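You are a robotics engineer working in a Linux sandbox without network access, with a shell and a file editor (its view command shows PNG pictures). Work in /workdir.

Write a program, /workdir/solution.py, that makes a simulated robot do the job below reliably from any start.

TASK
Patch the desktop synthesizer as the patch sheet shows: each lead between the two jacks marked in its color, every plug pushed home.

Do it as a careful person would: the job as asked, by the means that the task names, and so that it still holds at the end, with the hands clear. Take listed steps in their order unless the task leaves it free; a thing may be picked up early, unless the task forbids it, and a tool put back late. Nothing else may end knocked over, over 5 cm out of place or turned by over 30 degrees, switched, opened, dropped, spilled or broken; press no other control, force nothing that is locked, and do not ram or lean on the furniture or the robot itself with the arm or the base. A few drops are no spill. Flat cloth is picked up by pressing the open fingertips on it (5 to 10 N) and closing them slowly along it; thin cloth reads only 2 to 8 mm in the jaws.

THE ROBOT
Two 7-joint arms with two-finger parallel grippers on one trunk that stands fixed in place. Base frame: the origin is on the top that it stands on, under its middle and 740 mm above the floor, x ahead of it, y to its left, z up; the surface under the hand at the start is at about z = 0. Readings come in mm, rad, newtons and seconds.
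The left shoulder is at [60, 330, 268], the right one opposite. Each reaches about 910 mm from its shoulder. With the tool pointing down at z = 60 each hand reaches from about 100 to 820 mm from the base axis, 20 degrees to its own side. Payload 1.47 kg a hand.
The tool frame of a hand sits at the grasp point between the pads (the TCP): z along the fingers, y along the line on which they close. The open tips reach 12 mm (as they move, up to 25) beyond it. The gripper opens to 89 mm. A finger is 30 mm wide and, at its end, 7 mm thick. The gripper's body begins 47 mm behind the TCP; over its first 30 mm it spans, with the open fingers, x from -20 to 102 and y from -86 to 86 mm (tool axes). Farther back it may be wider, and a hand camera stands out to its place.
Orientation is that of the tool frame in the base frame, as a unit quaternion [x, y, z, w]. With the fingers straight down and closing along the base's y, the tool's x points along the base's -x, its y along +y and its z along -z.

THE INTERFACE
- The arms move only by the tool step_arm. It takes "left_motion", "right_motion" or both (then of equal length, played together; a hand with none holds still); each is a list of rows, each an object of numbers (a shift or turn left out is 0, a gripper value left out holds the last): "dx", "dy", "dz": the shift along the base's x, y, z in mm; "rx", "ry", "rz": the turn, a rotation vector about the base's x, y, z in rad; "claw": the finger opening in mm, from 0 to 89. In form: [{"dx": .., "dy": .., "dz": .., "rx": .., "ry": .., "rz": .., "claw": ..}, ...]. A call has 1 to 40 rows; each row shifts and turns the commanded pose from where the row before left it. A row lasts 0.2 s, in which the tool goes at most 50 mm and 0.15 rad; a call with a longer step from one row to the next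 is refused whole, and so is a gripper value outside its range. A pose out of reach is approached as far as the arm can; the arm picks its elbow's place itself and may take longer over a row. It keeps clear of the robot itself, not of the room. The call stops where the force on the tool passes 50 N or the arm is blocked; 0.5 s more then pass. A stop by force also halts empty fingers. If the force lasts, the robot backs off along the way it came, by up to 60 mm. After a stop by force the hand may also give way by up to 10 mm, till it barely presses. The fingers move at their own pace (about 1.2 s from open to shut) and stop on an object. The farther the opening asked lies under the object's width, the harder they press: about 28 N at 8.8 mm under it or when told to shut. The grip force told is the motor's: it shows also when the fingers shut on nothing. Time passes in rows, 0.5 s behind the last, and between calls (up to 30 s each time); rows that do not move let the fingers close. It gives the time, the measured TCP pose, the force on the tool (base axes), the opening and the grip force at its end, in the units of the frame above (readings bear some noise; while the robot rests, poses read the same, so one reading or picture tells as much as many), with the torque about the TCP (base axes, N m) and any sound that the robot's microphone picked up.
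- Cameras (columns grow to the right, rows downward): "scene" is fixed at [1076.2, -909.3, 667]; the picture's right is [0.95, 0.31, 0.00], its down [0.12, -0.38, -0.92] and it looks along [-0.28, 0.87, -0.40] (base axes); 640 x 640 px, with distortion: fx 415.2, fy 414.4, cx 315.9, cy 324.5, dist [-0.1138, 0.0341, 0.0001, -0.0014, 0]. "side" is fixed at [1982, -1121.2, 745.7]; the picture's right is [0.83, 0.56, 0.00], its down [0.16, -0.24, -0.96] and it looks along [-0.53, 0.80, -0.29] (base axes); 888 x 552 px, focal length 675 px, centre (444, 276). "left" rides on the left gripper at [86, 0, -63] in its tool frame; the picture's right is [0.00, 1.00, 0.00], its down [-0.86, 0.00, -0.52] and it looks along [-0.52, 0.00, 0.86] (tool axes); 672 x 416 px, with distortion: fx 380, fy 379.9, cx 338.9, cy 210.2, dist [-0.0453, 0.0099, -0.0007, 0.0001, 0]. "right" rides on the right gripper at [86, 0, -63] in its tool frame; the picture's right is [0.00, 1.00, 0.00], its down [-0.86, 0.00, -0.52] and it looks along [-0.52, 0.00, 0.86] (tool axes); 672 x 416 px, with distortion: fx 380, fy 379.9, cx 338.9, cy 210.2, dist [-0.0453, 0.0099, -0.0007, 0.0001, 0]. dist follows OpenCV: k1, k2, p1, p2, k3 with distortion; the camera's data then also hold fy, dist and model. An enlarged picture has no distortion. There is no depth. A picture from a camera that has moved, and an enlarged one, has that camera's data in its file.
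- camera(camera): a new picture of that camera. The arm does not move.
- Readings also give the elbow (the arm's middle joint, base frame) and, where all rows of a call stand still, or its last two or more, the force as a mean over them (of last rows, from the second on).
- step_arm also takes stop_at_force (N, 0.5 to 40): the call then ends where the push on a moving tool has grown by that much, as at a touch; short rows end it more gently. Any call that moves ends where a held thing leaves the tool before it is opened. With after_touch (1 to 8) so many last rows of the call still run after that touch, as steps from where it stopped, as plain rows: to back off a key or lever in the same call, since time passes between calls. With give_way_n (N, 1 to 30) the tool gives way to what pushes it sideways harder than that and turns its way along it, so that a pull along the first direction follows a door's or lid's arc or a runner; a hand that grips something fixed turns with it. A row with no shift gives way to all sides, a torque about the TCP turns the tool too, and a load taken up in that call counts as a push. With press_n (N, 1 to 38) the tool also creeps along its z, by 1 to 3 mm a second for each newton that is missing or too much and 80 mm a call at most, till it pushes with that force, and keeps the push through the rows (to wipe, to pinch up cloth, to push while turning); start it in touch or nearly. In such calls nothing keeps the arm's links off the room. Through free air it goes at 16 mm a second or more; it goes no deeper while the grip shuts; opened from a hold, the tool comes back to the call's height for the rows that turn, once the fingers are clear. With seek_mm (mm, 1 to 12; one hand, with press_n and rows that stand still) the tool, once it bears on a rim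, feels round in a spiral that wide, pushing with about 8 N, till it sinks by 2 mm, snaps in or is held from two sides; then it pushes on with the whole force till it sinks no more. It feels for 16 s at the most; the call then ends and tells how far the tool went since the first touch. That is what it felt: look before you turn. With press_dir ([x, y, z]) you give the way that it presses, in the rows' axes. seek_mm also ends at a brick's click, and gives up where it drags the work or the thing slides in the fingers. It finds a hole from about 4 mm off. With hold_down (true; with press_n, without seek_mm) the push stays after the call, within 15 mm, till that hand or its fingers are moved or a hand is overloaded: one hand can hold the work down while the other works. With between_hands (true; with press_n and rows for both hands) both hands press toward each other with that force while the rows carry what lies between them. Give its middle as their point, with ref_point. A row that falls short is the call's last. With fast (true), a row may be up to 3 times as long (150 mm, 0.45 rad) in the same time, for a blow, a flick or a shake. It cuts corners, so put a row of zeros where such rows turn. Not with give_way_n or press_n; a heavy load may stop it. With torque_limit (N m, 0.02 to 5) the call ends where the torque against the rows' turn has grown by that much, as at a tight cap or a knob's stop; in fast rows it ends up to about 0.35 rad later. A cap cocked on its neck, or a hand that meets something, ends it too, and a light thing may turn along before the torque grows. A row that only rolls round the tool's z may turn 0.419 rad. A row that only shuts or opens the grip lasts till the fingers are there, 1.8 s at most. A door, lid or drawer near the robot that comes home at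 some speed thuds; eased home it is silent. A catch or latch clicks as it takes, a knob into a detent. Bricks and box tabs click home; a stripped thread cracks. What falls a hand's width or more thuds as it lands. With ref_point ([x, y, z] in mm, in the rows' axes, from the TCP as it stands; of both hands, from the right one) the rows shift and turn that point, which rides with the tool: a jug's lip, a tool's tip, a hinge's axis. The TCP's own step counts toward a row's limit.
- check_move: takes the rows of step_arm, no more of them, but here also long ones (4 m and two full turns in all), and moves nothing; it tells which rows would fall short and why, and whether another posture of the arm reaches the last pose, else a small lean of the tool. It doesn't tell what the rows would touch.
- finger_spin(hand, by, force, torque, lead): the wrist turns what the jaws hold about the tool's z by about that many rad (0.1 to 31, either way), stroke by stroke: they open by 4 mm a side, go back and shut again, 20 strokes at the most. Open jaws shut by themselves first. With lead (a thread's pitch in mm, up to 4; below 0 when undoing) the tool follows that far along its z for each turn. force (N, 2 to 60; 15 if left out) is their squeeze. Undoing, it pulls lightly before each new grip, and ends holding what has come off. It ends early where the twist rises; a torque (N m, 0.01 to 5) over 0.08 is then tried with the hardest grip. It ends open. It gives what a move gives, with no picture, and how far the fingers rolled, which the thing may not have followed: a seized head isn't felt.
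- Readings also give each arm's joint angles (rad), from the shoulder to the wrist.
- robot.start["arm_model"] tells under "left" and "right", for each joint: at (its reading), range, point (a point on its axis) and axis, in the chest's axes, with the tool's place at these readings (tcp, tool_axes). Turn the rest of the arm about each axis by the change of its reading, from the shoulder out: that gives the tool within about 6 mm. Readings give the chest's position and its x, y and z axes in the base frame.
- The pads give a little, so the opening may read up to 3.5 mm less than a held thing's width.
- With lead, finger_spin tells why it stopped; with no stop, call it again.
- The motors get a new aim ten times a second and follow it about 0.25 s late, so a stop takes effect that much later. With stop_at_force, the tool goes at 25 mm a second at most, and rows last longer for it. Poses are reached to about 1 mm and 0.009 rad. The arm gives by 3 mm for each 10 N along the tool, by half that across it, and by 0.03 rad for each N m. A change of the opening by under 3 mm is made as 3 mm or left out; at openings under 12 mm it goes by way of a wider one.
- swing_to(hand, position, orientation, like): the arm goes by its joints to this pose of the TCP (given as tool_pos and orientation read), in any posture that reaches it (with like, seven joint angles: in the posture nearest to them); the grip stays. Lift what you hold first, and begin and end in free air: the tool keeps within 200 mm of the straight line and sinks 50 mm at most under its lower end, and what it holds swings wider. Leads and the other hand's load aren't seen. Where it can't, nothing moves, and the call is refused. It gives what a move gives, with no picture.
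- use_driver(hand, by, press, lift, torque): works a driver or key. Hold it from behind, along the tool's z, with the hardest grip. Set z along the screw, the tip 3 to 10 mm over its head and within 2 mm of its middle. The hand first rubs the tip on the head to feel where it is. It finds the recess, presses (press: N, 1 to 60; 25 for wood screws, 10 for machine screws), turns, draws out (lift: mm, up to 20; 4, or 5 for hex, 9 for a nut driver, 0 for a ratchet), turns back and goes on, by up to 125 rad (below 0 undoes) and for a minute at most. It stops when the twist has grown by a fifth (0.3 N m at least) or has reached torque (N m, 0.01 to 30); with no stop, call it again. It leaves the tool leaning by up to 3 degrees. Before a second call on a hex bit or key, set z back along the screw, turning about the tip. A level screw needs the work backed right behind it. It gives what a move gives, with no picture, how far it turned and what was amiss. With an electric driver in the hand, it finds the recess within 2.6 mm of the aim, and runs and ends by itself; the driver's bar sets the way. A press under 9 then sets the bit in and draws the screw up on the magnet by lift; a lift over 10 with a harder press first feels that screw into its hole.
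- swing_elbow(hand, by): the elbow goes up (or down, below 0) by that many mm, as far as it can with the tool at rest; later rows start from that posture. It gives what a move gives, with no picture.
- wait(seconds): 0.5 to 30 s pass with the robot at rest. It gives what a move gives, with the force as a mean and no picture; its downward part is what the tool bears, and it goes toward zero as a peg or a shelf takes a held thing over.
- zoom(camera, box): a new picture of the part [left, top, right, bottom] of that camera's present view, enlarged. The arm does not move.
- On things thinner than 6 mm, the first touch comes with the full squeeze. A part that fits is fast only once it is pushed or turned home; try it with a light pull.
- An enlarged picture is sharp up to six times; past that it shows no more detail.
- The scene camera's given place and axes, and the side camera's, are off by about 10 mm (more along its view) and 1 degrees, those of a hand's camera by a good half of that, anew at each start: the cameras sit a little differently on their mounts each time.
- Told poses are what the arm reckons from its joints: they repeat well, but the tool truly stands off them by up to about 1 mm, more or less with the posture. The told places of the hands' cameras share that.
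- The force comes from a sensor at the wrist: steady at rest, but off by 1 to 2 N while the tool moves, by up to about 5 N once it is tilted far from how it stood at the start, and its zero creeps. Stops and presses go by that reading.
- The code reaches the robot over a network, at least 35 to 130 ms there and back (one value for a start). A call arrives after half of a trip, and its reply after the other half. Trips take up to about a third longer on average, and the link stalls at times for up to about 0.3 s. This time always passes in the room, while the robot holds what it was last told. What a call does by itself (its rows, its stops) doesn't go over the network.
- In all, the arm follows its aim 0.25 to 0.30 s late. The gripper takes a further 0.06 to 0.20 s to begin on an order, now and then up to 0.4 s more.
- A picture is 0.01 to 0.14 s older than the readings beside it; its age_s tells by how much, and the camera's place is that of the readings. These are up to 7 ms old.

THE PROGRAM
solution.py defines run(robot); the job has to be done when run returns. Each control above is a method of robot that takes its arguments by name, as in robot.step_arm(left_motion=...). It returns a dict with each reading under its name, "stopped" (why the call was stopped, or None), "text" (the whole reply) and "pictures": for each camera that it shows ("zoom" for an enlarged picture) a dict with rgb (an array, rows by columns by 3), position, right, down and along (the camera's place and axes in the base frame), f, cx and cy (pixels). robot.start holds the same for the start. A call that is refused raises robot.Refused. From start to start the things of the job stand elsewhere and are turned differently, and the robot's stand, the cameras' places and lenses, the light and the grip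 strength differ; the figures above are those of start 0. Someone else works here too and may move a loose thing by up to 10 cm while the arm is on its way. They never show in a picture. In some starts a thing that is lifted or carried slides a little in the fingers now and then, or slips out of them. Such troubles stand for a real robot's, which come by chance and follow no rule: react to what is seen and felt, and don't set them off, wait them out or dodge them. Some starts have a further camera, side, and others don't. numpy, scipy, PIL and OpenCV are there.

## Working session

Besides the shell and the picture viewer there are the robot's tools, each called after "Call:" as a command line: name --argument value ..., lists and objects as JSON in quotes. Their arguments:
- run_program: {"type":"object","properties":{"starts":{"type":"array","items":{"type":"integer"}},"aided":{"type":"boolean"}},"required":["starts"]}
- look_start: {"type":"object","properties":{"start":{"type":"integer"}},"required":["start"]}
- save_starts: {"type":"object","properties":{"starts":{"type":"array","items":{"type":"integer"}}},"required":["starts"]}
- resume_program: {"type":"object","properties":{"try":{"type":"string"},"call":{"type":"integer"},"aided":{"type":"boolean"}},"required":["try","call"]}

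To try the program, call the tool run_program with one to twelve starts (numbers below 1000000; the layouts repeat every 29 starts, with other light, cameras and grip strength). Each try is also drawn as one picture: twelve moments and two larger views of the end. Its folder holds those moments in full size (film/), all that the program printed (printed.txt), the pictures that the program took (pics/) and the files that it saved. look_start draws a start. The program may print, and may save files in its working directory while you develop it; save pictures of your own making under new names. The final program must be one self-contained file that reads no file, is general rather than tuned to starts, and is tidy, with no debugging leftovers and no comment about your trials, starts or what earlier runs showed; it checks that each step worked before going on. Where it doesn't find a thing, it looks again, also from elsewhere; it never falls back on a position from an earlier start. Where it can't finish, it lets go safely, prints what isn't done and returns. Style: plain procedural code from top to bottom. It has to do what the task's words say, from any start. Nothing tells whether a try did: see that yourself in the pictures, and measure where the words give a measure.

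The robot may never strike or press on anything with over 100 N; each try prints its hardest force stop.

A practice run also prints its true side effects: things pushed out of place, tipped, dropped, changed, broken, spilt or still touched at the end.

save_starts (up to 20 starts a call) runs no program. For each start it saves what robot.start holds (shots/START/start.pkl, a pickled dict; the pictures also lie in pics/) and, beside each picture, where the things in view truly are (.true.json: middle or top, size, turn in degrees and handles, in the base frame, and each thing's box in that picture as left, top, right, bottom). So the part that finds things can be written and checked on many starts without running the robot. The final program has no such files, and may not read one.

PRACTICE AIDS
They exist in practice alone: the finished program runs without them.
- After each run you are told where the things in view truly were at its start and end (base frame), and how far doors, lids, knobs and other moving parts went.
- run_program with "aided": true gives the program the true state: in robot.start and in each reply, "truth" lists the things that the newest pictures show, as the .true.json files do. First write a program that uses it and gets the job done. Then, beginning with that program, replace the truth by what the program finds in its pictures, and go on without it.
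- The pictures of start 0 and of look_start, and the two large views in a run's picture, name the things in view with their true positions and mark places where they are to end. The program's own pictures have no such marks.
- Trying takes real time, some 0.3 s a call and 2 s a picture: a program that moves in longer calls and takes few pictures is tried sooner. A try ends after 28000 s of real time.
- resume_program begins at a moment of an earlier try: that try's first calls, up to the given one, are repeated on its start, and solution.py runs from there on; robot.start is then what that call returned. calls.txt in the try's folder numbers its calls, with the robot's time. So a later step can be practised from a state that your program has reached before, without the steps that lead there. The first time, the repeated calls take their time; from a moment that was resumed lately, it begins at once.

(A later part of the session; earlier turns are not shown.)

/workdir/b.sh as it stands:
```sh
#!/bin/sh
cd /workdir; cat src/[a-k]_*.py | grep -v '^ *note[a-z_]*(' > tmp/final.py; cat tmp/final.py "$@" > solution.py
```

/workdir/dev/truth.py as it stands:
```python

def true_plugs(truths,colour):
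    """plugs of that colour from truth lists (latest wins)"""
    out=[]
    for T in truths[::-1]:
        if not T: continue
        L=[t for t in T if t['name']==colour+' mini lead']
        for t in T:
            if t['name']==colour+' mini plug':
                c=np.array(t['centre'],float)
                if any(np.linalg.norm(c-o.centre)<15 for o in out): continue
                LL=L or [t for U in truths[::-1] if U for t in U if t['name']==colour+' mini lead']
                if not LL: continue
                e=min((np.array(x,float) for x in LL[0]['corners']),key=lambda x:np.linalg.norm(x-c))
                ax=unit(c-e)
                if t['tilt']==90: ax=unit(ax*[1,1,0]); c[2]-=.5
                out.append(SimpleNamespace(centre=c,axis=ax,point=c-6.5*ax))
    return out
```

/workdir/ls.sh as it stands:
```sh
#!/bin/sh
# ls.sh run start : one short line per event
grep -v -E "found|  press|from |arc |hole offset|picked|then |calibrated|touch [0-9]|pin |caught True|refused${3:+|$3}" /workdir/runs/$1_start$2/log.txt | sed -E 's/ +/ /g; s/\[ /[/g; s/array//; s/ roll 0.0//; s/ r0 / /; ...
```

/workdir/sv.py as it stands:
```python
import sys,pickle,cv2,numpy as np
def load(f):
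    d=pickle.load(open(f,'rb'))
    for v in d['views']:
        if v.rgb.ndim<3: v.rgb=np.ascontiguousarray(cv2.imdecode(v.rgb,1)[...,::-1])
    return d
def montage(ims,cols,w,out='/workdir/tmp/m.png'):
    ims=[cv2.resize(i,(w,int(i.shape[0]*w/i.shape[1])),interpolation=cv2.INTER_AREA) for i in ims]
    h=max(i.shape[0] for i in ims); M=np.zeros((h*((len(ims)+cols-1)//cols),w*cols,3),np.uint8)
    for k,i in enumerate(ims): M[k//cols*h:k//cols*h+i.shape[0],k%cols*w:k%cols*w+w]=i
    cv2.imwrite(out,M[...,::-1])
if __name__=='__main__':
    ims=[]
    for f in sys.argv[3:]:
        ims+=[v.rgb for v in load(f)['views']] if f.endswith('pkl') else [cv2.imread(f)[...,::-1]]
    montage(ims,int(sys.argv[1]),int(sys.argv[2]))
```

Call:
run_program --starts '[389,390,391,392,393,394,395,396,397,398,399,400]' --aided true

```text
start 389: the program ran to its end; ended at 3017 s after 1867 calls; force stops 0; side effects: none; picture: runs/043_start389/film.png
truly, at the start (base frame, mm): red mini lead middle [164.0, 447.0, 11.0]; red mini plug middle [11.0, 447.0, 14.0], turned 88.0 degrees; red mini plug middle [318.0, 448.0, 14.0], turned -93.0 degrees; orange mini lead middle [164.0, 511.0, 11.0]; orange mini plug middle [11.0, 511.0, 14.0], turned 88.0 degrees; orange mini plug middle [317.0, 512.0, 14.0], turned -92.0 degrees; yellow mini lead middle [165.0, -184.0, 11.0]; yellow mini plug middle [11.0, -184.0, 14.0], turned 88.0 degrees; yellow mini plug middle [318.0, -184.0, 14.0], turned -92.0 degrees; green mini lead middle [164.0, 479.0, 11.0]; green mini plug middle [11.0, 479.0, 14.0], turned 88.0 degrees; green mini plug middle [318.0, 480.0, 14.0], turned -92.0 degrees; blue mini lead middle [165.0, -248.0, 11.0]; blue mini plug middle [11.0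, -248.0, 14.0], turned 88.0 degrees; blue mini plug middle [318.0, -248.0, 14.0], turned -92.0 degrees; purple mini lead middle [164.0, 415.0, 11.0]
truly, at the end (base frame, mm): red mini lead middle [200.0, 282.0, 96.0]; red mini plug middle [266.0, 257.0, 57.0], turned 15.0 degrees; red mini plug middle [206.0, 315.0, 57.0], turned -161.0 degrees; orange mini lead middle [243.0, 257.0, 115.0]; orange mini plug middle [202.0, 262.0, 57.0], turned 37.0 degrees; orange mini plug middle [262.0, 203.0, 57.0], turned -109.0 degrees; yellow mini lead middle [263.0, 215.0, 104.0]; yellow mini plug middle [232.0, 237.0, 57.0], turned 16.0 degrees; yellow mini plug middle [258.0, 149.0, 57.0], turned 16.0 degrees; green mini lead middle [229.0, 134.0, 96.0]; green mini plug middle [198.0, 208.0, 58.0], turned -1.0 degrees; green mini plug middle [254.0, 95.0, 57.0], turned -112.0 degrees; blue mini lead middle [205.0, 36.0, 142.0]; blue mini plug middle [221.0, 76.0, 58.0], turned -147.0 degrees; blue mini plug middle [182.0, -8.0, 57.0], turned -12.0 degrees; purple mini lead middle [231.0, 97.0, 122.0]

start 390: the program ran to its end; ended at 4219 s after 2745 calls; force stops 0; side effects: skiff lead blue is still touched; picture: runs/043_start390/film.png
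truly, at the start (base frame, mm): red mini lead middle [149.0, 143.0, 11.0]; red mini plug middle [-5.0, 149.0, 14.0], turned 85.0 degrees; red mini plug middle [302.0, 138.0, 14.0], turned -95.0 degrees; orange mini lead middle [151.0, 207.0, 11.0]; orange mini plug middle [-2.0, 213.0, 14.0], turned 85.0 degrees; orange mini plug middle [304.0, 202.0, 14.0], turned -95.0 degrees; yellow mini lead middle [165.0, -484.0, 11.0]; yellow mini plug middle [11.0, -484.0, 14.0], turned 88.0 degrees; yellow mini plug middle [318.0, -484.0, 14.0], turned -92.0 degrees; green mini lead middle [150.0, 175.0, 11.0]; green mini plug middle [-3.0, 181.0, 14.0], turned 85.0 degrees; green mini plug middle [303.0, 170.0, 14.0], turned -95.0 degrees; blue mini lead middle [165.0, -548.0, 11.0]; blue mini plug middle [318.0, -548.0, 14.0], turned -92.0 degrees; purple mini lead middle [148.0, 111.0, 11.0]; purple mini plug middle [-6.0, 117.0, 14.0], turned 85.0 degrees
truly, at the end (base frame, mm): red mini lead middle [208.0, -2.0, 143.0]; red mini plug middle [248.0, -35.0, 58.0], turned 119.0 degrees; red mini plug middle [179.0, 13.0, 57.0], turned -44.0 degrees; orange mini lead middle [222.0, -78.0, 141.0]; orange mini plug middle [253.0, -89.0, 57.0], turned 166.0 degrees; orange mini plug middle [184.0, -41.0, 57.0], turned 8.0 degrees; yellow mini lead middle [216.0, -102.0, 136.0]; yellow mini plug middle [258.0, -143.0, 57.0], turned 165.0 degrees; yellow mini plug middle [218.0, -60.0, 57.0], turned 162.0 degrees; green mini lead middle [243.0, -143.0, 94.0]; green mini plug middle [263.0, -196.0, 57.0], turned 155.0 degrees; green mini plug middle [189.0, -95.0, 57.0], turned 162.0 degrees; blue mini lead middle [165.0, -323.0, 42.0]; blue mini plug middle [210.0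, -310.0, 57.0], turned 179.0 degrees; blue mini plug middle [154.0, -240.0, 6.0], turned -153.0 degrees; purple mini lead middle [242.0, -200.0, 102.0]

start 391: the program ran to its end; ended at 1980 s after 1211 calls; force stops 0; side effects: none; picture: runs/043_start391/film.png
truly, at the start (base frame, mm): red mini lead middle [487.0, -375.0, 11.0]; red mini plug middle [640.0, -375.0, 14.0], turned -92.0 degrees; red mini plug middle [333.0, -376.0, 14.0], turned 88.0 degrees; orange mini lead middle [487.0, -439.0, 11.0]; orange mini plug middle [640.0, -439.0, 14.0], turned -92.0 degrees; orange mini plug middle [333.0, -440.0, 14.0], turned 88.0 degrees; yellow mini lead middle [485.0, 234.0, 11.0]; yellow mini plug middle [638.0, 234.0, 14.0], turned -92.0 degrees; yellow mini plug middle [332.0, 234.0, 14.0], turned 88.0 degrees; green mini lead middle [487.0, -407.0, 11.0]; green mini plug middle [640.0, -407.0, 14.0], turned -92.0 degrees; green mini plug middle [333.0, -408.0, 14.0], turned 88.0 degrees; blue mini lead middle [485.0, 298.0, 11.0]; blue mini plug middle [638.0, 298.0, 14.0], turned -92.0 degrees; blue mini plug middle [332.0, 298.0, 14.0], turned 88.0 degrees; purple mini lead middle [486.0, -343.0, 11.0]
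truly, at the end (base frame, mm): red mini lead middle [401.0, -246.0, 141.0]; red mini plug middle [387.0, -215.0, 57.0], turned -72.0 degrees; red mini plug middle [442.0, -278.0, 57.0], turned 77.0 degrees; orange mini lead middle [390.0, -191.0, 115.0]; orange mini plug middle [395.0, -162.0, 57.0], turned -78.0 degrees; orange mini plug middle [450.0, -225.0, 57.0], turned 129.0 degrees; yellow mini lead middle [389.0, -170.0, 109.0]; yellow mini plug middle [422.0, -198.0, 57.0], turned -134.0 degrees; yellow mini plug middle [403.0, -108.0, 57.0], turned 57.0 degrees; green mini lead middle [405.0, -106.0, 103.0]; green mini plug middle [411.0, -55.0, 57.0], turned -63.0 degrees; green mini plug middle [458.0, -171.0, 57.0], turned 121.0 degrees; blue mini lead middle [490.0, -22.0, 117.0]; blue mini plug middle [446.0, -38.0, 57.0], turned -17.0 degrees; blue mini plug middle [491.0, 42.0, 57.0], turned 125.0 degrees; purple mini lead middle [421.0, -49.0, 110.0]

start 392: the program ran to its end; ended at 2097 s after 1150 calls; force stops 0; side effects: none; picture: runs/043_start392/film.png
truly, at the start (base frame, mm): red mini lead middle [158.0, 136.0, 11.0]; red mini plug middle [5.0, 137.0, 14.0], turned 87.0 degrees; red mini plug middle [312.0, 134.0, 14.0], turned -93.0 degrees; orange mini lead middle [159.0, 199.0, 11.0]; orange mini plug middle [6.0, 201.0, 14.0], turned 87.0 degrees; orange mini plug middle [312.0, 198.0, 14.0], turned -93.0 degrees; yellow mini lead middle [165.0, -484.0, 11.0]; yellow mini plug middle [11.0, -484.0, 14.0], turned 88.0 degrees; yellow mini plug middle [318.0, -484.0, 14.0], turned -92.0 degrees; green mini lead middle [159.0, 168.0, 11.0]; green mini plug middle [5.0, 169.0, 14.0], turned 87.0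 degrees; green mini plug middle [312.0, 166.0, 14.0], turned -93.0 degrees; blue mini lead middle [165.0, -548.0, 11.0]; blue mini plug middle [11.0, -548.0, 14.0], turned 88.0 degrees; blue mini plug middle [318.0, -548.0, 14.0], turned -92.0 degrees; purple mini lead middle [158.0, 103.0, 11.0]
truly, at the end (base frame, mm): red mini lead middle [219.0, -2.0, 144.0]; red mini plug middle [190.0, 16.0, 57.0], turned -46.0 degrees; red mini plug middle [257.0, -35.0, 57.0], turned 113.0 degrees; orange mini lead middle [228.0, -86.0, 133.0]; orange mini plug middle [260.0, -89.0, 57.0], turned 164.0 degrees; orange mini plug middle [193.0, -38.0, 57.0], turned 9.0 degrees; yellow mini lead middle [234.0, -101.0, 140.0]; yellow mini plug middle [226.0, -58.0, 57.0], turned -66.0 degrees; yellow mini plug middle [262.0, -143.0, 57.0], turned 114.0 degrees; green mini lead middle [238.0, -163.0, 83.0]; green mini plug middle [265.0, -197.0, 58.0], turned -13.0 degrees; green mini plug middle [196.0, -92.0, 57.0], turned 155.0 degrees; blue mini lead middle [234.0, -293.0, 90.0]; blue mini plug middle [234.0, -220.0, 57.0], turned 158.0 degrees; blue mini plug middle [206.0, -308.0, 57.0], turned -67.0 degrees; purple mini lead middle [220.0, -223.0, 142.0]

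start 393: the program ran to its end; ended at 2079 s after 1211 calls; force stops 0; side effects: none; picture: runs/043_start393/film.png
truly, at the start (base frame, mm): red mini lead middle [482.0, -234.0, 11.0]; red mini plug middle [636.0, -234.0, 14.0], turned -93.0 degrees; red mini plug middle [329.0, -233.0, 14.0], turned 87.0 degrees; orange mini lead middle [482.0, -298.0, 11.0]; orange mini plug middle [636.0, -298.0, 14.0], turned -93.0 degrees; orange mini plug middle [329.0, -297.0, 14.0], turned 87.0 degrees; yellow mini lead middle [485.0, 384.0, 11.0]; yellow mini plug middle [638.0, 384.0, 14.0], turned -92.0 degrees; yellow mini plug middle [332.0, 384.0, 14.0], turned 88.0 degrees; green mini lead middle [482.0, -266.0, 11.0]; green mini plug middle [636.0, -266.0, 14.0], turned -93.0 degrees; green mini plug middle [329.0, -265.0, 14.0], turned 87.0 degrees; blue mini lead middle [485.0, 448.0, 11.0]; blue mini plug middle [638.0, 448.0, 14.0], turned -92.0 degrees; blue mini plug middle [332.0, 448.0, 14.0], turned 88.0 degrees; purple mini lead middle [483.0, -202.0, 11.0]
truly, at the end (base frame, mm): red mini lead middle [420.0, -84.0, 143.0]; red mini plug middle [391.0, -62.0, 57.0], turned -66.0 degrees; red mini plug middle [451.0, -121.0, 57.0], turned 83.0 degrees; orange mini lead middle [414.0, -74.0, 119.0]; orange mini plug middle [395.0, -8.0, 57.0], turned -78.0 degrees; orange mini plug middle [455.0, -67.0, 57.0], turned 170.0 degrees; yellow mini lead middle [389.0, -15.0, 114.0]; yellow mini plug middle [399.0, 46.0, 58.0], turned 61.0 degrees; yellow mini plug middle [425.0, -43.0, 57.0], turned -150.0 degrees; green mini lead middle [420.0, 27.0, 135.0]; green mini plug middle [459.0, -13.0, 57.0], turned 167.0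 degrees; green mini plug middle [403.0, 99.0, 57.0], turned -80.0 degrees; blue mini lead middle [424.0, 155.0, 121.0]; blue mini plug middle [436.0, 119.0, 57.0], turned -172.0 degrees; blue mini plug middle [475.0, 202.0, 57.0], turned -78.0 degrees; purple mini lead middle [407.0, 106.0, 125.0]

start 394: the program ran to its end; ended at 2007 s after 1175 calls; force stops 0; side effects: none; picture: runs/043_start394/film.png
truly, at the start (base frame, mm): red mini lead middle [502.0, -382.0, 11.0]; red mini plug middle [655.0, -384.0, 14.0], turned -93.0 degrees; red mini plug middle [348.0, -380.0, 14.0], turned 86.0 degrees; orange mini lead middle [501.0, -446.0, 11.0]; orange mini plug middle [654.0, -448.0, 14.0], turned -93.0 degrees; orange mini plug middle [347.0, -444.0, 14.0], turned 87.0 degrees; yellow mini lead middle [485.0, 234.0, 11.0]; yellow mini plug middle [638.0, 234.0, 14.0], turned -92.0 degrees; yellow mini plug middle [332.0, 234.0, 14.0], turned 88.0 degrees; green mini lead middle [501.0, -414.0, 11.0]; green mini plug middle [655.0, -416.0, 14.0], turned -93.0 degrees; green mini plug middle [348.0, -412.0, 14.0], turned 87.0 degrees; blue mini lead middle [485.0, 298.0, 11.0]; blue mini plug middle [638.0, 298.0, 14.0], turned -92.0 degrees; blue mini plug middle [332.0, 298.0, 14.0], turned 88.0 degrees; purple mini lead middle [502.0, -350.0, 11.0]
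truly, at the end (base frame, mm): red mini lead middle [418.0, -241.0, 142.0]; red mini plug middle [399.0, -212.0, 57.0], turned -70.0 degrees; red mini plug middle [456.0, -274.0, 57.0], turned 77.0 degrees; orange mini lead middle [397.0, -192.0, 102.0]; orange mini plug middle [405.0, -159.0, 57.0], turned -79.0 degrees; orange mini plug middle [462.0, -220.0, 57.0], turned 134.0 degrees; yellow mini lead middle [402.0, -167.0, 113.0]; yellow mini plug middle [433.0, -194.0, 57.0], turned -135.0 degrees; yellow mini plug middle [412.0, -105.0, 57.0], turned 57.0 degrees; green mini lead middle [429.0, -127.0, 132.0]; green mini plug middle [419.0, -51.0, 57.0], turned -89.0 degrees; green mini plug middle [469.0, -167.0, 57.0], turned 167.0 degrees; blue mini lead middle [496.0, -17.0, 116.0]; blue mini plug middle [453.0, -34.0, 57.0], turned -17.0 degrees; blue mini plug middle [496.0, 48.0, 57.0], turned 125.0 degrees; purple mini lead middle [445.0, -45.0, 100.0]

start 395: the program ran to its end; ended at 2466 s after 1457 calls; force stops 0; side effects: none; picture: runs/043_start395/film.png
truly, at the start (base frame, mm): red mini lead middle [484.0, -297.0, 11.0]; red mini plug middle [638.0, -299.0, 14.0], turned -93.0 degrees; red mini plug middle [331.0, -295.0, 14.0], turned 87.0 degrees; orange mini lead middle [483.0, -361.0, 11.0]; orange mini plug middle [637.0, -363.0, 14.0], turned -93.0 degrees; orange mini plug middle [330.0, -359.0, 14.0], turned 87.0 degrees; yellow mini lead middle [482.0, 331.0, 11.0]; yellow mini plug middle [635.0, 323.0, 14.0], turned -96.0 degrees; green mini lead middle [484.0, -329.0, 11.0]; green mini plug middle [637.0, -331.0, 14.0], turned -93.0 degrees; green mini plug middle [330.0, -327.0, 14.0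], turned 87.0 degrees; blue mini lead middle [485.0, 395.0, 11.0]; blue mini plug middle [638.0, 386.0, 14.0], turned -96.0 degrees; purple mini lead middle [485.0, -265.0, 11.0]; purple mini plug middle [638.0, -267.0, 14.0], turned -93.0 degrees; purple mini plug middle [331.0, -263.0, 14.0], turned 87.0 degrees
truly, at the end (base frame, mm): red mini lead middle [435.0, -130.0, 87.0]; red mini plug middle [404.0, -131.0, 57.0], turned -58.0 degrees; red mini plug middle [469.0, -184.0, 57.0], turned 75.0 degrees; orange mini lead middle [459.0, -73.0, 91.0]; orange mini plug middle [403.0, -77.0, 57.0], turned 63.0 degrees; orange mini plug middle [468.0, -130.0, 57.0], turned 173.0 degrees; yellow mini lead middle [398.0, -86.0, 115.0]; yellow mini plug middle [402.0, -24.0, 57.0], turned 65.0 degrees; yellow mini plug middle [435.0, -109.0, 60.0], turned -144.0 degrees; green mini lead middle [425.0, -39.0, 135.0]; green mini plug middle [467.0, -77.0, 57.0], turned 175.0 degrees; green mini plug middle [401.0, 31.0, 57.0], turned -78.0 degrees; blue mini lead middle [415.0, 90.0, 121.0]; blue mini plug middle [433.0, 53.0, 57.0], turned -164.0 degrees; blue mini plug middle [463.0, 140.0, 57.0], turned -80.0 degrees; purple mini lead middle [408.0, 35.0, 128.0]

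start 396: the program ran to its end; ended at 2611 s after 1501 calls; force stops 0; side effects: none; picture: runs/043_start396/film.png
truly, at the start (base frame, mm): red mini lead middle [483.0, -293.0, 11.0]; red mini plug middle [636.0, -288.0, 14.0], turned -91.0 degrees; red mini plug middle [329.0, -298.0, 14.0], turned 89.0 degrees; orange mini lead middle [485.0, -357.0, 11.0]; orange mini plug middle [638.0, -352.0, 14.0], turned -91.0 degrees; orange mini plug middle [331.0, -362.0, 14.0], turned 89.0 degrees; yellow mini lead middle [485.0, 334.0, 11.0]; yellow mini plug middle [638.0, 334.0, 14.0], turned -92.0 degrees; green mini lead middle [484.0, -325.0, 11.0]; green mini plug middle [637.0, -320.0, 14.0], turned -91.0 degrees; green mini plug middle [330.0, -330.0, 14.0], turned 89.0 degrees; blue mini lead middle [485.0, 398.0, 11.0]; blue mini plug middle [638.0, 398.0, 14.0], turned -92.0 degrees; blue mini plug middle [332.0, 398.0, 14.0], turned 88.0 degrees; purple mini lead middle [482.0, -261.0, 11.0]; purple mini plug middle [635.0, -256.0, 14.0], turned -91.0 degrees
truly, at the end (base frame, mm): red mini lead middle [420.0, -146.0, 133.0]; red mini plug middle [413.0, -117.0, 58.0], turned -69.0 degrees; red mini plug middle [475.0, -173.0, 58.0], turned 83.0 degrees; orange mini lead middle [409.0, -104.0, 107.0]; orange mini plug middle [415.0, -63.0, 57.0], turned -76.0 degrees; orange mini plug middle [477.0, -119.0, 57.0], turned 140.0 degrees; yellow mini lead middle [415.0, -72.0, 128.0]; yellow mini plug middle [416.0, -9.0, 57.0], turned 54.0 degrees; yellow mini plug middle [446.0, -96.0, 57.0], turned -134.0 degrees; green mini lead middle [437.0, -26.0, 134.0]; green mini plug middle [418.0, 45.0, 57.0], turned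 -79.0 degrees; green mini plug middle [479.0, -65.0, 57.0], turned 170.0 degrees; blue mini lead middle [431.0, 103.0, 107.0]; blue mini plug middle [485.0, 151.0, 57.0], turned -76.0 degrees; blue mini plug middle [450.0, 66.0, 57.0], turned -169.0 degrees; purple mini lead middle [484.0, 91.0, 110.0]

start 397: the program ran to its end; ended at 2042 s after 1205 calls; force stops 0; side effects: none; picture: runs/043_start397/film.png
truly, at the start (base frame, mm): red mini lead middle [485.0, -274.0, 11.0]; red mini plug middle [638.0, -274.0, 14.0], turned -93.0 degrees; red mini plug middle [332.0, -274.0, 14.0], turned 87.0 degrees; orange mini lead middle [485.0, -338.0, 11.0]; orange mini plug middle [638.0, -338.0, 14.0], turned -92.0 degrees; orange mini plug middle [332.0, -338.0, 14.0], turned 88.0 degrees; yellow mini lead middle [481.0, 331.0, 11.0]; yellow mini plug middle [634.0, 331.0, 14.0], turned -92.0 degrees; yellow mini plug middle [327.0, 331.0, 14.0], turned 88.0 degrees; green mini lead middle [485.0, -306.0, 11.0]; green mini plug middle [638.0, -306.0, 14.0], turned -93.0 degrees; green mini plug middle [332.0, -306.0, 14.0], turned 87.0 degrees; blue mini lead middle [481.0, 395.0, 11.0]; blue mini plug middle [634.0, 395.0, 14.0], turned -92.0 degrees; blue mini plug middle [327.0, 395.0, 14.0], turned 88.0 degrees; purple mini lead middle [485.0, -242.0, 11.0]
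truly, at the end (base frame, mm): red mini lead middle [500.0, -124.0, 90.0]; red mini plug middle [439.0, -115.0, 57.0], turned -55.0 degrees; red mini plug middle [511.0, -158.0, 58.0], turned 59.0 degrees; orange mini lead middle [448.0, -105.0, 97.0]; orange mini plug middle [431.0, -62.0, 57.0], turned -56.0 degrees; orange mini plug middle [502.0, -105.0, 57.0], turned 144.0 degrees; yellow mini lead middle [427.0, -71.0, 117.0]; yellow mini plug middle [422.0, -8.0, 58.0], turned 73.0 degrees; yellow mini plug middle [467.0, -88.0, 57.0], turned -133.0 degrees; green mini lead middle [447.0, -21.0, 135.0]; green mini plug middle [494.0, -52.0, 57.0], turned -179.0 degrees; green mini plug middle [413.0, 45.0, 57.0], turned -68.0 degrees; blue mini lead middle [421.0, 104.0, 123.0]; blue mini plug middle [441.0, 72.0, 57.0], turned -158.0 degrees; blue mini plug middle [459.0, 162.0, 57.0], turned -66.0 degrees; purple mini lead middle [411.0, 58.0, 120.0]

start 398: the program ran to its end; ended at 2031 s after 1159 calls; force stops 0; side effects: none; picture: runs/043_start398/film.png
truly, at the start (base frame, mm): red mini lead middle [503.0, -184.0, 11.0]; red mini plug middle [656.0, -191.0, 14.0], turned -95.0 degrees; red mini plug middle [349.0, -176.0, 14.0], turned 84.0 degrees; orange mini lead middle [500.0, -247.0, 11.0]; orange mini plug middle [653.0, -255.0, 14.0], turned -95.0 degrees; orange mini plug middle [346.0, -240.0, 14.0], turned 85.0 degrees; yellow mini lead middle [485.0, 434.0, 11.0]; yellow mini plug middle [638.0, 434.0, 14.0], turned -92.0 degrees; yellow mini plug middle [332.0, 434.0, 14.0], turned 88.0 degrees; green mini lead middle [501.0, -215.0, 11.0]; green mini plug middle [654.0, -223.0, 14.0], turned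 -95.0 degrees; green mini plug middle [348.0, -208.0, 14.0], turned 85.0 degrees; blue mini lead middle [485.0, 498.0, 11.0]; blue mini plug middle [638.0, 498.0, 14.0], turned -92.0 degrees; blue mini plug middle [332.0, 498.0, 14.0], turned 88.0 degrees; purple mini lead middle [504.0, -151.0, 11.0]
truly, at the end (base frame, mm): red mini lead middle [468.0, -15.0, 117.0]; red mini plug middle [421.0, -12.0, 58.0], turned -73.0 degrees; red mini plug middle [487.0, -63.0, 57.0], turned 53.0 degrees; orange mini lead middle [440.0, -21.0, 107.0]; orange mini plug middle [485.0, -9.0, 58.0], turned 147.0 degrees; orange mini plug middle [419.0, 42.0, 57.0], turned -75.0 degrees; yellow mini lead middle [409.0, 28.0, 122.0]; yellow mini plug middle [452.0, 11.0, 57.0], turned -140.0 degrees; yellow mini plug middle [417.0, 96.0, 58.0], turned -85.0 degrees; green mini lead middle [445.0, 84.0, 137.0]; green mini plug middle [483.0, 45.0, 57.0], turned 154.0 degrees; green mini plug middle [415.0, 150.0, 57.0], turned -71.0 degrees; blue mini lead middle [431.0, 206.0, 124.0]; blue mini plug middle [446.0, 173.0, 57.0], turned -165.0 degrees; blue mini plug middle [474.0, 261.0, 57.0], turned -73.0 degrees; purple mini lead middle [432.0, 161.0, 118.0]

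start 399: the program ran to its end; ended at 2129 s after 1237 calls; force stops 0; side effects: none; picture: runs/043_start399/film.png
truly, at the start (base frame, mm): red mini lead middle [485.0, -274.0, 11.0]; red mini plug middle [638.0, -274.0, 14.0], turned -93.0 degrees; red mini plug middle [332.0, -274.0, 14.0], turned 87.0 degrees; orange mini lead middle [485.0, -338.0, 11.0]; orange mini plug middle [638.0, -338.0, 14.0], turned -92.0 degrees; orange mini plug middle [332.0, -338.0, 14.0], turned 88.0 degrees; yellow mini lead middle [485.0, 348.0, 11.0]; yellow mini plug middle [638.0, 357.0, 14.0], turned -89.0 degrees; yellow mini plug middle [332.0, 339.0, 14.0], turned 91.0 degrees; green mini lead middle [485.0, -306.0, 11.0]; green mini plug middle [638.0, -306.0, 14.0], turned -93.0 degrees; green mini plug middle [332.0, -306.0, 14.0], turned 87.0 degrees; blue mini lead middle [481.0, 411.0, 11.0]; blue mini plug middle [634.0, 421.0, 14.0], turned -89.0 degrees; blue mini plug middle [328.0, 402.0, 14.0], turned 91.0 degrees; purple mini lead middle [485.0, -242.0, 11.0]
truly, at the end (base frame, mm): red mini lead middle [450.0, -130.0, 128.0]; red mini plug middle [435.0, -120.0, 57.0], turned -67.0 degrees; red mini plug middle [499.0, -175.0, 57.0], turned 69.0 degrees; orange mini lead middle [437.0, -102.0, 82.0]; orange mini plug middle [436.0, -66.0, 57.0], turned -79.0 degrees; orange mini plug middle [500.0, -121.0, 57.0], turned 116.0 degrees; yellow mini lead middle [440.0, -81.0, 118.0]; yellow mini plug middle [468.0, -98.0, 58.0], turned -123.0 degrees; yellow mini plug middle [437.0, -12.0, 57.0], turned 61.0 degrees; green mini lead middle [460.0, -29.0, 135.0]; green mini plug middle [500.0, -67.0, 57.0], turned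 171.0 degrees; green mini plug middle [438.0, 42.0, 57.0], turned -78.0 degrees; blue mini lead middle [451.0, 100.0, 112.0]; blue mini plug middle [503.0, 149.0, 58.0], turned -76.0 degrees; blue mini plug middle [470.0, 64.0, 58.0], turned -168.0 degrees; purple mini lead middle [481.0, 82.0, 75.0]

start 400: the program ran to its end; ended at 1962 s after 1165 calls; force stops 0; side effects: none; picture: runs/043_start400/film.png
truly, at the start (base frame, mm): red mini lead middle [500.0, -392.0, 11.0]; red mini plug middle [654.0, -399.0, 14.0], turned -95.0 degrees; red mini plug middle [347.0, -384.0, 14.0], turned 85.0 degrees; orange mini lead middle [497.0, -456.0, 11.0]; orange mini plug middle [651.0, -463.0, 14.0], turned -95.0 degrees; orange mini plug middle [344.0, -448.0, 14.0], turned 85.0 degrees; yellow mini lead middle [483.0, 233.0, 11.0]; yellow mini plug middle [636.0, 229.0, 14.0], turned -94.0 degrees; yellow mini plug middle [329.0, 238.0, 14.0], turned 86.0 degrees; green mini lead middle [499.0, -424.0, 11.0]; green mini plug middle [652.0, -431.0, 14.0], turned -95.0 degrees; green mini plug middle [346.0, -416.0, 14.0], turned 85.0 degrees; blue mini lead middle [485.0, 297.0, 11.0]; blue mini plug middle [638.0, 293.0, 14.0], turned -94.0 degrees; blue mini plug middle [331.0, 302.0, 14.0], turned 86.0 degrees; purple mini lead middle [502.0, -360.0, 11.0]
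truly, at the end (base frame, mm): red mini lead middle [424.0, -240.0, 141.0]; red mini plug middle [409.0, -212.0, 57.0], turned -68.0 degrees; red mini plug middle [468.0, -271.0, 57.0], turned 80.0 degrees; orange mini lead middle [414.0, -196.0, 103.0]; orange mini plug middle [414.0, -158.0, 57.0], turned -78.0 degrees; orange mini plug middle [473.0, -217.0, 57.0], turned 133.0 degrees; yellow mini lead middle [409.0, -165.0, 124.0]; yellow mini plug middle [443.0, -192.0, 57.0], turned -134.0 degrees; yellow mini plug middle [418.0, -104.0, 57.0], turned 52.0 degrees; green mini lead middle [438.0, -126.0, 132.0]; green mini plug middle [423.0, -50.0, 57.0], turned -84.0 degrees; green mini plug middle [477.0, -163.0, 57.0], turned 168.0 degrees; blue mini lead middle [499.0, -13.0, 113.0]; blue mini plug middle [457.0, -31.0, 57.0], turned -16.0 degrees; blue mini plug middle [496.0, 52.0, 57.0], turned 128.0 degrees; purple mini lead middle [423.0, -39.0, 112.0]
```

```bash
cd /workdir; grep -E "lead:|All leads|Not done|TRUTH|Traceback|No .* plug shows|STOP" runs/043_start*/log.txt | sed 's/runs.043_start//; s/.log.txt//; s/the force on the tool changed.*//' | cut -c1-210
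```

```text
389:1104.9 The yellow lead: the plug did not go home
389:1302.3 The yellow lead: the fingers got no good hold of the plug (0.0 mm)
389:1423.2 The yellow lead: the hand was stopped: stopped in row 2 (right hand): 
389:2392.5   STOP stopped in row 7 (left hand): the held thing left the tool; the commanded pose is now the measured one
389:2395.3 The purple lead: the fingers have no good hold of the plug (0.0 mm)
389:3010.4   TRUTH 10 re1:57.0 re2:57.0 ye3:57.0 or4:57.0 or5:57.0 gr7:58.0 ye8:57.0 gr10:57.0 bl11:58.0 bl17:57.0
389:3017.2 All leads are patched.
390: 826.9   STOP stopped in row 1 (left hand): the held thing left the tool; the commanded pose is now the measured one
390: 831.0 The blue lead: the fingers have no good hold of the plug (0.0 mm)
390:1248.4   STOP stopped in row 2 (left hand): the held thing left the tool; the commanded pose is now the measured one
390:1249.5 The blue lead: the fingers have no good hold of the plug (0.0 mm)
390:1378.7 The blue lead: the hand was stopped: stopped in row 3 (left hand): 
390:1542.4 The blue lead: the hand was stopped: stopped in row 3 (left hand): 
390:1670.9 The blue lead: the hand was stopped: stopped in row 2 (left hand): 
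390:2038.7 The blue lead: the hand was stopped: stopped in row 2 (left hand): 
390:3813.2 The blue lead: the blue plug is not where it was
390:4104.8 The blue lead: the blue plug is not where it was
391:1972.6   TRUTH 10 re1:57.0!! re2:57.0!! ye3:57.0!! or4:57.0!! or5:57.0 gr7:57.0!! ye8:57.0 gr10:57.0 bl11:57.0 bl17:57.0
391:1979.5 All leads are patched.
392:2089.8   TRUTH 10 re1:57.0 re2:57.0 ye3:57.0 or4:57.0 or5:57.0 gr7:57.0 ye8:57.0 gr10:58.0 bl11:57.0 bl17:57.0
392:2096.5 All leads are patched.
393:2072.3   TRUTH 10 re1:57.0 re2:57.0 ye3:57.0 or4:57.0 or5:57.0 gr7:57.0 ye8:58.0 gr10:57.0 bl11:57.0 bl17:57.0
393:2079.4 All leads are patched.
394:1998.0   TRUTH 10 re1:57.0 re2:57.0 ye3:57.0 or4:57.0 or5:57.0 gr7:57.0 ye8:57.0 gr10:57.0 bl11:57.0 bl17:57.0
394:2006.9 All leads are patched.
395:2260.6 The white lead: the pin did not find the jack
395:2457.7   TRUTH 10 re1:57.0 re2:57.0 ye3:60.0 or4:57.0 or5:57.0 gr7:57.0 ye8:57.0 gr10:57.0 bl11:57.0 bl17:57.0
395:2465.8 Not done: yellow in STEPS GATE (it sticks there, but gave no snap)
396:1392.6 The purple lead: the arm did not get there
396:1832.7 The purple lead: the hand was stopped: stopped in row 2 (left hand): 
396:1964.9 The purple lead: the purple plug is not where it was
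396:2603.3   TRUTH 10 re1:58.0 re2:58.0 ye3:57.0 or4:57.0 or5:57.0 gr7:57.0 ye8:57.0 gr10:57.0 bl11:57.0 bl17:57.0
396:2611.3 All leads are patched.
397: 663.0 The yellow lead: the yellow plug is not where it was
397:2035.2   TRUTH 10 re1:58.0 re2:57.0 ye3:57.0 or4:57.0 or5:57.0 gr7:57.0 ye8:58.0 gr10:57.0 bl11:57.0 bl17:57.0
397:2042.0 All leads are patched.
398:2023.5   TRUTH 10 re1:57.0 re2:58.0 ye3:57.0 or4:58.0 or5:57.0 gr7:57.0 ye8:58.0 gr10:57.0 bl11:57.0 bl17:57.0
398:2030.5 All leads are patched.
399:1439.7 The purple lead: the fingers have no good hold of the plug (0.0 mm)
399:2122.8   TRUTH 10 re1:57.0 re2:57.0 ye3:58.0 or4:57.0 or5:57.0 gr7:57.0 ye8:57.0 gr10:57.0 bl11:58.0 bl17:58.0
399:2129.0 All leads are patched.
400:1952.8   TRUTH 10 re1:57.0 re2:57.0 ye3:57.0 or4:57.0 or5:57.0 gr7:57.0 ye8:57.0 gr10:57.0 bl11:57.0 bl17:57.0
400:1961.5 All leads are patched.
```

```bash
cd /workdir && ./ls.sh 043 390 'rock|sideways' | head -60
```

```text
150 pushed left 17.22 0.00 [-20 1 2] None
153 pushed left 17.22 19.16 [-17 -2 -1 ] None
337 white r j15 5 t54 r-32 yaw 60 H 345 rest [-116 -164 -41] -150
364 seen 0.90 [246 -258 -38] yaw -93 dip -6 off 4 
364 white move right 5.91 [([287., 153])]
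389 seen 0.92 [275 31 -34] yaw 84 dip 0 off 1 
428 == white 0
428 white r j15 4 t55 yaw 60 H 345 rest [-116 -164 -41] -150
440 seen 0.91 [288 154 -43] yaw 84 dip 6 off 2 
542 == white 1
542 white r j18 2 t55 r16 yaw 20 H 150 
557 seen 0.96 [-115 -178 -40] yaw -161 dip 19 off 15 
632 == white 2
632 blue r j11 4 t55 yaw 60 H 345 rest [-148 -132 -41] -150
646 seen 0.92 [342 -268 -36] yaw -95 dip -2 off 1 err [-1 -0 0] 2 deg
758 == blue 3
758 blue l j17 2 t55 yaw -160 H 217 
785 seen 0.93 [-148 -148 -41] yaw -162 dip 12 off 17 err [0 -0 -0 ] 0 deg
826 STOP stopped in row 1 (left hand): the held thing left the tool; the commanded pose is now the measured one
831 ! the fingers have no good hold of the plug (0 mm)
831 == fail_blue 3
903 blue l j17 5 t66 yaw -160 H 217 
930 seen 0.85 [140 -43 7 ] yaw -160 dip -4 off 1 err [-0 0 1] 6 deg
930 blue move left 4.88 [([-148., -132])]
992 == blue 3
992 blue l j17 2 t55 yaw 100 H 204 
1025 seen 0.93 [-70 -103 -41] yaw 134 dip 16 off 82 err [-0 0 -0] 0 deg
1025 blue l j17 3 t55 r-16 yaw 100 H 204 
1042 blue l j17 5 t55 r-16 yaw 100 H 204 
1049 blue l j17 6 t55 r-16 yaw 100 H 204 
1055 blue l j17 8 t55 r-16 yaw 100 H 204 
1062 blue l j17 9 t55 r-16 yaw 100 H 204 
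1098 holds 48 [-67 -103 -35] 118 [-19 -116 39] 142 [-12 -95 47] 166 [-3 -73 50] 190 [8 -52 52]
1098 rescue 118.00 move left 5.06 [([-100., -189])]
1123 felt 3 5 [-24 -102 77] F [2 -1 -2] the force on the tool changed by as much as was asked; the 
1123 == felt 3
1135 == blue 3
1221 holds 64 [-40 -108 -44] 176 [-12 -88 41]
1221 rescue 64.00 move left 6.38 [([-100., -189])]
1246 touched at [0 -0 8]
1248 STOP stopped in row 2 (left hand): the held thing left the tool; the commanded pose is now the measured one
1249 felt 0 10 [-40 -108 -24] F [0 -0 -0] the held thing left the tool; the commanded pose is now the 
1249 == felt 3
1249 ! the fingers have no good hold of the plug (0 mm)
1249 == fail_blue 3
1361 holds 168 [-12 -100 32] 192 [-2 -81 42]
1361 rescue 168.00 move left 7.81 [([-148., -132])]
1377 felt 1 6 [-11 -98 63] F [2 -1 -1] the force on the tool changed by as much as was asked; the c
1377 == felt 3
1378 ! the hand was stopped: stopped in row 3 (left hand): the force on the tool changed by as much as was asked; the co
1378 == fail_blue 3
1518 holds 126 [14 -108 41] 150 [16 -87 50] 174 [19 -63 55]
1518 rescue 126.00 move left 7.22 [([-100., -189])]
1540 felt 0 6 [15 -107 63] F [2 -0 -1] the force on the tool changed by as much as was asked; the c
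1540 == felt 3
1542 ! the hand was stopped: stopped in row 3 (left hand): the force on the tool changed by as much as was asked; the co
1542 == fail_blue 3
1652 holds 142 [27 -102 43] 152 [28 -125 34] 166 [26 -81 54] 190 [25 -58 55]
1652 rescue 142.00 move left 7.47 [([-148., -132])]
1669 felt 0 8 [26 -101 54] F [2 -0 -1] the force on the tool changed by as much as was asked; the c
```

```bash
cd /workdir && awk '/yellow [lr] j3/{p=1} p{print} /== yellow 6/{exit}' runs/043_start395/log.txt | cut -c1-130 | head -120; grep -E "synth|calibrated" runs/043_start391/log.txt | cut -c1-200; grep "hole offset" runs/043_start391/log.txt | cut -c1-60 | tail -8
```

```text
 835.4   plan yellow l j3 1.0 t55 r0 yaw -60 H 225 
 847.9   seen 0.97 [ 108.  -165.4  -40.8] yaw -62 dip 16 off 11 err [ 0.8 -0.3 -0.7] 1 deg
 847.9   then l j3 1.2 t55 r0 yaw -60 H 225 
 857.0   picked  F [-0.1 -0.2  0.4] w11.6
 883.6   hole offset [-0.7 -0.7  0. ] 1
 889.0   touch 26.6  F [ 0.6 -0.6  1.7] w11.2
 889.0   pin 1.40 [12.7  0.5 39.9]
 895.0   arc [-16.1  -0.3  24.9]  F [-3.8 -1.6  5. ] w11.2
 896.5   arc [-14.8   0.2  25.8]  F [-6.6 -2.1  6.4] w11.2
 898.0   arc [-12.1  -0.3  27.2]  F [-7.8 -0.   5.8] w11.2
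 899.4   arc [-7.8 -0.2 29.3]  F [-6.7  0.5  5.6] w11.2
 900.9   arc [-2.7 -0.3 30.3]  F [-6.3  0.3  4.8] w11.2
 902.4   arc [ 2.2 -0.  31.1]  F [-5.2  1.3  4.5] w11.2
 902.4   caught True sunk 0.35
 904.0     rock -4.18 [-2.6  1.   5.4]
 905.5     rock -1.38 [0.4 0.2 3. ]
 907.0     rock -0.24 [-5.   3.3  5. ]
 908.5     rock -0.19 [-4.8 -1.9  3.7]
 910.0     rock -0.12 [ 0.6 -2.8  4.5]
 911.5     rock 0.23 [-2.8  1.5  6.4]
 915.8   sideways [-1.7  6.8  2.5]
 915.8   from 15.65
 916.7     press 14.80 [-1.7 -0.1  3.6] False
 917.5     press 13.88 [-1.4  0.2  6.2] False
 918.4     press 11.68 [-1.2  0.   5.4] False
 919.3     press 10.79 [-1.6  0.6  7.7] False
 920.2     press 10.39 [-1.1  1.4  9.7] False
 921.1     press 9.79 [-1.4  1.3 12.5] False
 921.9     press 9.13 [-2.   2.3 15.5] False
 922.8     press 8.91 [-0.9  2.3 16.9] False
 923.7     press 8.62 [-1.   1.3 19.5] False
 924.6     press 8.06 [-1.9  2.2 22.3] False
 925.5     press 7.08 [-1.9  1.6 24.1] False
 926.3     press 6.70 [-1.2  1.9 25.9] False
 927.2     press 6.30 [-1.5  2.  27.2] False
 928.1     press 5.39 [-1.5  1.  28.2] False
 929.0     press 5.29 [-1.6  0.9 28. ] False
 929.8     press 5.10 [-1.   1.  28.8] False
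 930.7     press 5.10 [-1.   1.2 28.7] False
 931.6     press 4.57 [-0.3 -0.4 29.3] False
 932.5     press 4.57 [-0.4 -0.2 29.3] False
 934.2   stuck  F [0.4 8.3 9.8] w11.2
 939.0   from 0.91
 939.9     press 0.96 [ 0.7 -1.9  1.8] False
 940.8     press 0.90 [-2.   0.9  7.2] False
 941.7     press 0.70 [-2.3  2.3 10.6] False
 942.5     press 0.74 [-2.3  2.1 13.2] False
 943.4     press 0.63 [-1.4  1.3 16. ] False
 944.3     press 0.63 [-2.5  2.5 19.2] False
 945.2     press 0.35 [-2.3  3.2 22.9] False
 946.1     press 0.27 [-2.1  2.3 24.3] False
 947.0     press 0.18 [-2.4  2.4 26.9] False
 947.8     press 0.05 [-2.   2.9 28.7] False
 948.7     press 0.07 [-1.8  2.3 29.5] False
 949.6     press 0.02 [-0.7  0.2 28.9] False
 950.5     press 0.02 [-0.9  0.3 28.4] False
 951.3     press -0.01 [-1.1  0.6 30.3] False
 954.2   stuck  F [0.2 1.2 1. ] w11.2
 959.1   from 15.57
 960.0     press 15.57 [-1.9  1.8  2.8] False
 960.8     press 15.58 [-2.5  1.6  5.6] False
 961.7     press 15.55 [-1.6  1.2  7.6] False
 962.6     press 15.56 [-2.3  2.3 11.1] False
 963.5     press 15.44 [-2.1  2.1 14.9] False
 964.3     press 15.44 [-3.   3.4 18.1] False
 965.2     press 15.34 [-1.5  1.6 20. ] False
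 966.1     press 15.25 [-2.3  2.3 23.1] False
 967.0     press 14.25 [-2.1  1.9 24.5] False
 967.9     press 13.42 [-2.4  2.5 26.7] False
 968.7     press 13.24 [-1.8  1.6 26.9] False
 969.6     press 12.98 [-2.2  1.6 28.1] False
 970.5     press 12.52 [-0.4  0.7 28.7] False
 971.4     press 12.42 [-0.7  0.4 28.8] False
 972.2     press 12.42 [-0.4  0.3 29.1] False
 973.1     press 12.03 [-0.9  1.  30.1] False
 974.0     press 12.03 [-0.7  1.1 30.3] False
 974.9     press 12.04 [ 0.4 -1.2 28.3] False
 977.8   stuck  F [-0.3  0.4  0.8] w11.2
 981.6   from 9.40
 982.5     press 9.40 [-1.9  1.5  3.3] False
 983.4     press 9.41 [-2.5  1.3  6.1] False
 984.3     press 9.41 [-2.2  2.7  8.9] False
 985.1     press 9.42 [-2.6  2.3 11.9] False
 986.0     press 9.38 [-1.8  2.1 14.1] False
 986.9     press 9.59 [-2.6  2.3 17.9] False
 987.8     press 9.60 [-2.7  3.5 21.3] False
 988.6     press 9.58 [-2.9  3.3 23.9] False
 989.5     press 9.49 [-3.2  2.7 26.2] False
 990.4     press 9.41 [-2.6  2.1 28.6] False
 991.4     press 9.40 [-3.   2.  31.7] False
 992.3     press 8.70 [-3.   3.3 34.9] False
 993.2     press 7.77 [-0.6  0.6 35.2] False
 994.0     press 6.38 [-1.4  0.5 36.2] False
 994.9     press -0.13 [ 1.5 -2.8 28.6] False
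1000.8   hooked 0 [-125.  -21.   14.] F [-0.3 -0.3  0.2] the force on the tool changed by as much as was asked; the c
1000.8   == hooked 6 real 2291 cpu 71
1005.1   hooked 1 [-131.  -13.   15.] F [-0.1 -0.2  0.1] the force on the tool changed by as much as was asked; the c
1005.1   == hooked 6 real 2307 cpu 71
1009.3   hooked 2 [-132.  -11.   15.] F [ 0.1 -0.1  0.1] the force on the tool changed by as much as was asked; the c
1009.3   == hooked 6 real 2322 cpu 71
1013.1   hooked 3 [-129.   -9.   14.] F [ 0.8 -0.5 -0.2] the force on the tool changed by as much as was asked; the c
1013.1   == hooked 6 real 2338 cpu 71
1017.4   hooked 4 [-134.  -12.   18.] F [ 0.4  0.  -0.1] the force on the tool changed by as much as was asked; the c
1017.4   == hooked 6 real 2354 cpu 71
1028.2   == yellow 6 real 2379 cpu 71
 109.8   calibrated 13 [421.4 -72.   50. ] [ 3.2  0.3 -8.2  8.2  2.9  4.2] [ 7.1 -4.6 -6.2 12.8  5.4 -5.7] own 0.34
1184.7   hole offset [ 0.9 -0.9  0. ] 1
1263.6   hole offset [ 2.5 -1.1  0. ] 1
1381.9   hole offset [1.1 0.7 0. ] 1
1471.7   hole offset [1.9 1.1 0. ] 1
1582.2   hole offset [ 1.2 -0.5  0. ] 1
1678.4   hole offset [0.2 0.9 0. ] 1
1794.3   hole offset [3.  0.4 0. ] 1
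1877.9   hole offset [-1.7 -1.   0. ] 1
```

```bash
cd /workdir && ls runs/043_start395/*.jpg runs/043_start390/*.jpg | xargs -n1 basename | tr '\n' ' '; cat tmp/jz.py; ls runs/043_start395/views | tr '\n' ' '; grep "hole offset" runs/043_start391/log.txt | cut -c1-60 | head -8
```

```text
s0428_white.jpg s0542_white.jpg s0632_white.jpg s0758_blue.jpg s0831_fail_blue.jpg s0992_blue.jpg s1123_felt.jpg s1135_blue.jpg s1249_fail_blue.jpg s1249_felt.jpg s1377_felt.jpg s1378_fail_blue.jpg s1540_felt.jpg s1542_fail_blue.jpg s1669_felt.jpg s1670_fail_blue.jpg s1847_blue.jpg s1926_blue.jpg s2037_felt.jpg s2038_fail_blue.jpg s2039_felt.jpg s2235_purple.jpg s2322_purple.jpg s2482_pink.jpg s2579_pink.jpg s2685_green.jpg s2790_green.jpg s2878_yellow.jpg s3013_yellow.jpg s3127_yellow.jpg s3247_orange.jpg s3337_orange.jpg s3463_red.jpg s3540_red.jpg s3798_blue.jpg s3813_fail_blue.jpg s4076_blue.jpg s4104_fail_blue.jpg s0397_red.jpg s0479_red.jpg s0633_orange.jpg s0717_orange.jpg s0835_yellow.jpg s1000_hooked.jpg s1005_hooked.jpg s1009_hooked.jpg s1013_hooked.jpg s1017_hooked.jpg s1028_yellow.jpg s1151_green.jpg s1236_green.jpg s1364_pink.jpg s1451_pink.jpg s1630_purple.jpg s1722_purple.jpg s1853_blue.jpg s1941_blue.jpg s2090_white.jpg s2260_fail_white.jpg s2429_white.jpg """jz.py JACK R pkls : crops round a jack"""
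from common import *
j,R=int(sys.argv[1]),float(sys.argv[2]); ims=[]
for f in sys.argv[3:]:
    d=restore(f); P=m.to_base(S.synth,m.JACKS[j]+12*m.UP)
    for v in d['views']:
        if not m.in_picture(v,P): continue
        c=m.project(v,P); k=160/(R*v.f/np.linalg.norm(P-v.told[0]))
        ims.append(cv2.warpAffine(v.rgb,np.array([[k,0,160-c[0]*k],[0,k,160-c[1]*k]]),(320,320),flags=cv2.INTER_CUBIC))
montage(ims,min(5,len(ims)),320)
0132_search.pkl 0167_search.pkl 0196_search.pkl 0250_plug.pkl 0319_tip.pkl 0355_tip.pkl 0411_plug.pkl 0444_tip.pkl 0498_plug.pkl 0564_tip.pkl 0599_tip.pkl 0646_plug.pkl 0679_tip.pkl 0738_plug.pkl 0798_tip.pkl 0847_plug.pkl 0889_tip.pkl 1054_plug.pkl 1116_tip.pkl 1164_plug.pkl 1200_tip.pkl 1261_plug.pkl 1326_tip.pkl 1378_plug.pkl 1413_tip.pkl 1474_plug.pkl 1534_tip.pkl 1560_tip.pkl 1596_tip.pkl 1642_plug.pkl 1685_tip.pkl 1747_plug.pkl 1814_tip.pkl 1866_plug.pkl 1904_tip.pkl 1995_plug.pkl 2053_tip.pkl 2103_plug.pkl 2145_tip.pkl 2180_tip.pkl 2209_tip.pkl 2239_tip.pkl 2318_check.pkl 2332_search.pkl 2346_plug.pkl 2387_tip.pkl 2447_check.pkl tables.pkl  292.8   hole offset [0.5 1.  0. ] 1
 405.2   hole offset [-6.9  0.4  0. ] 1
 524.7   hole offset [-5.5 -0.5  0. ] 1
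 624.8   hole offset [-3.5 -1.2  0. ] 1
 741.1   hole offset [-0.5  0.5  0. ] 1
 836.0   hole offset [-3.2 -1.   0. ] 1
 982.7   hole offset [-0.5  0.3  0. ] 1
1060.0   hole offset [ 1.4 -1.   0. ] 1
```

```bash
cd /workdir && ./b.sh dev/truth.py && cd tmp && python3 jz.py 3 30 ../runs/043_start395/views/0889_tip.pkl ../runs/043_start395/views/2318_check.pkl ../runs/043_start395/views/2447_check.pkl; cp m.png m1.png; cd ..; python3 sv.py 3 520 runs/043_start395/s0835_yellow.jpg runs/043_start395/s1000_hooked.jpg runs/043_start395/s1028_yellow.jpg
```

```text
(no output)
```

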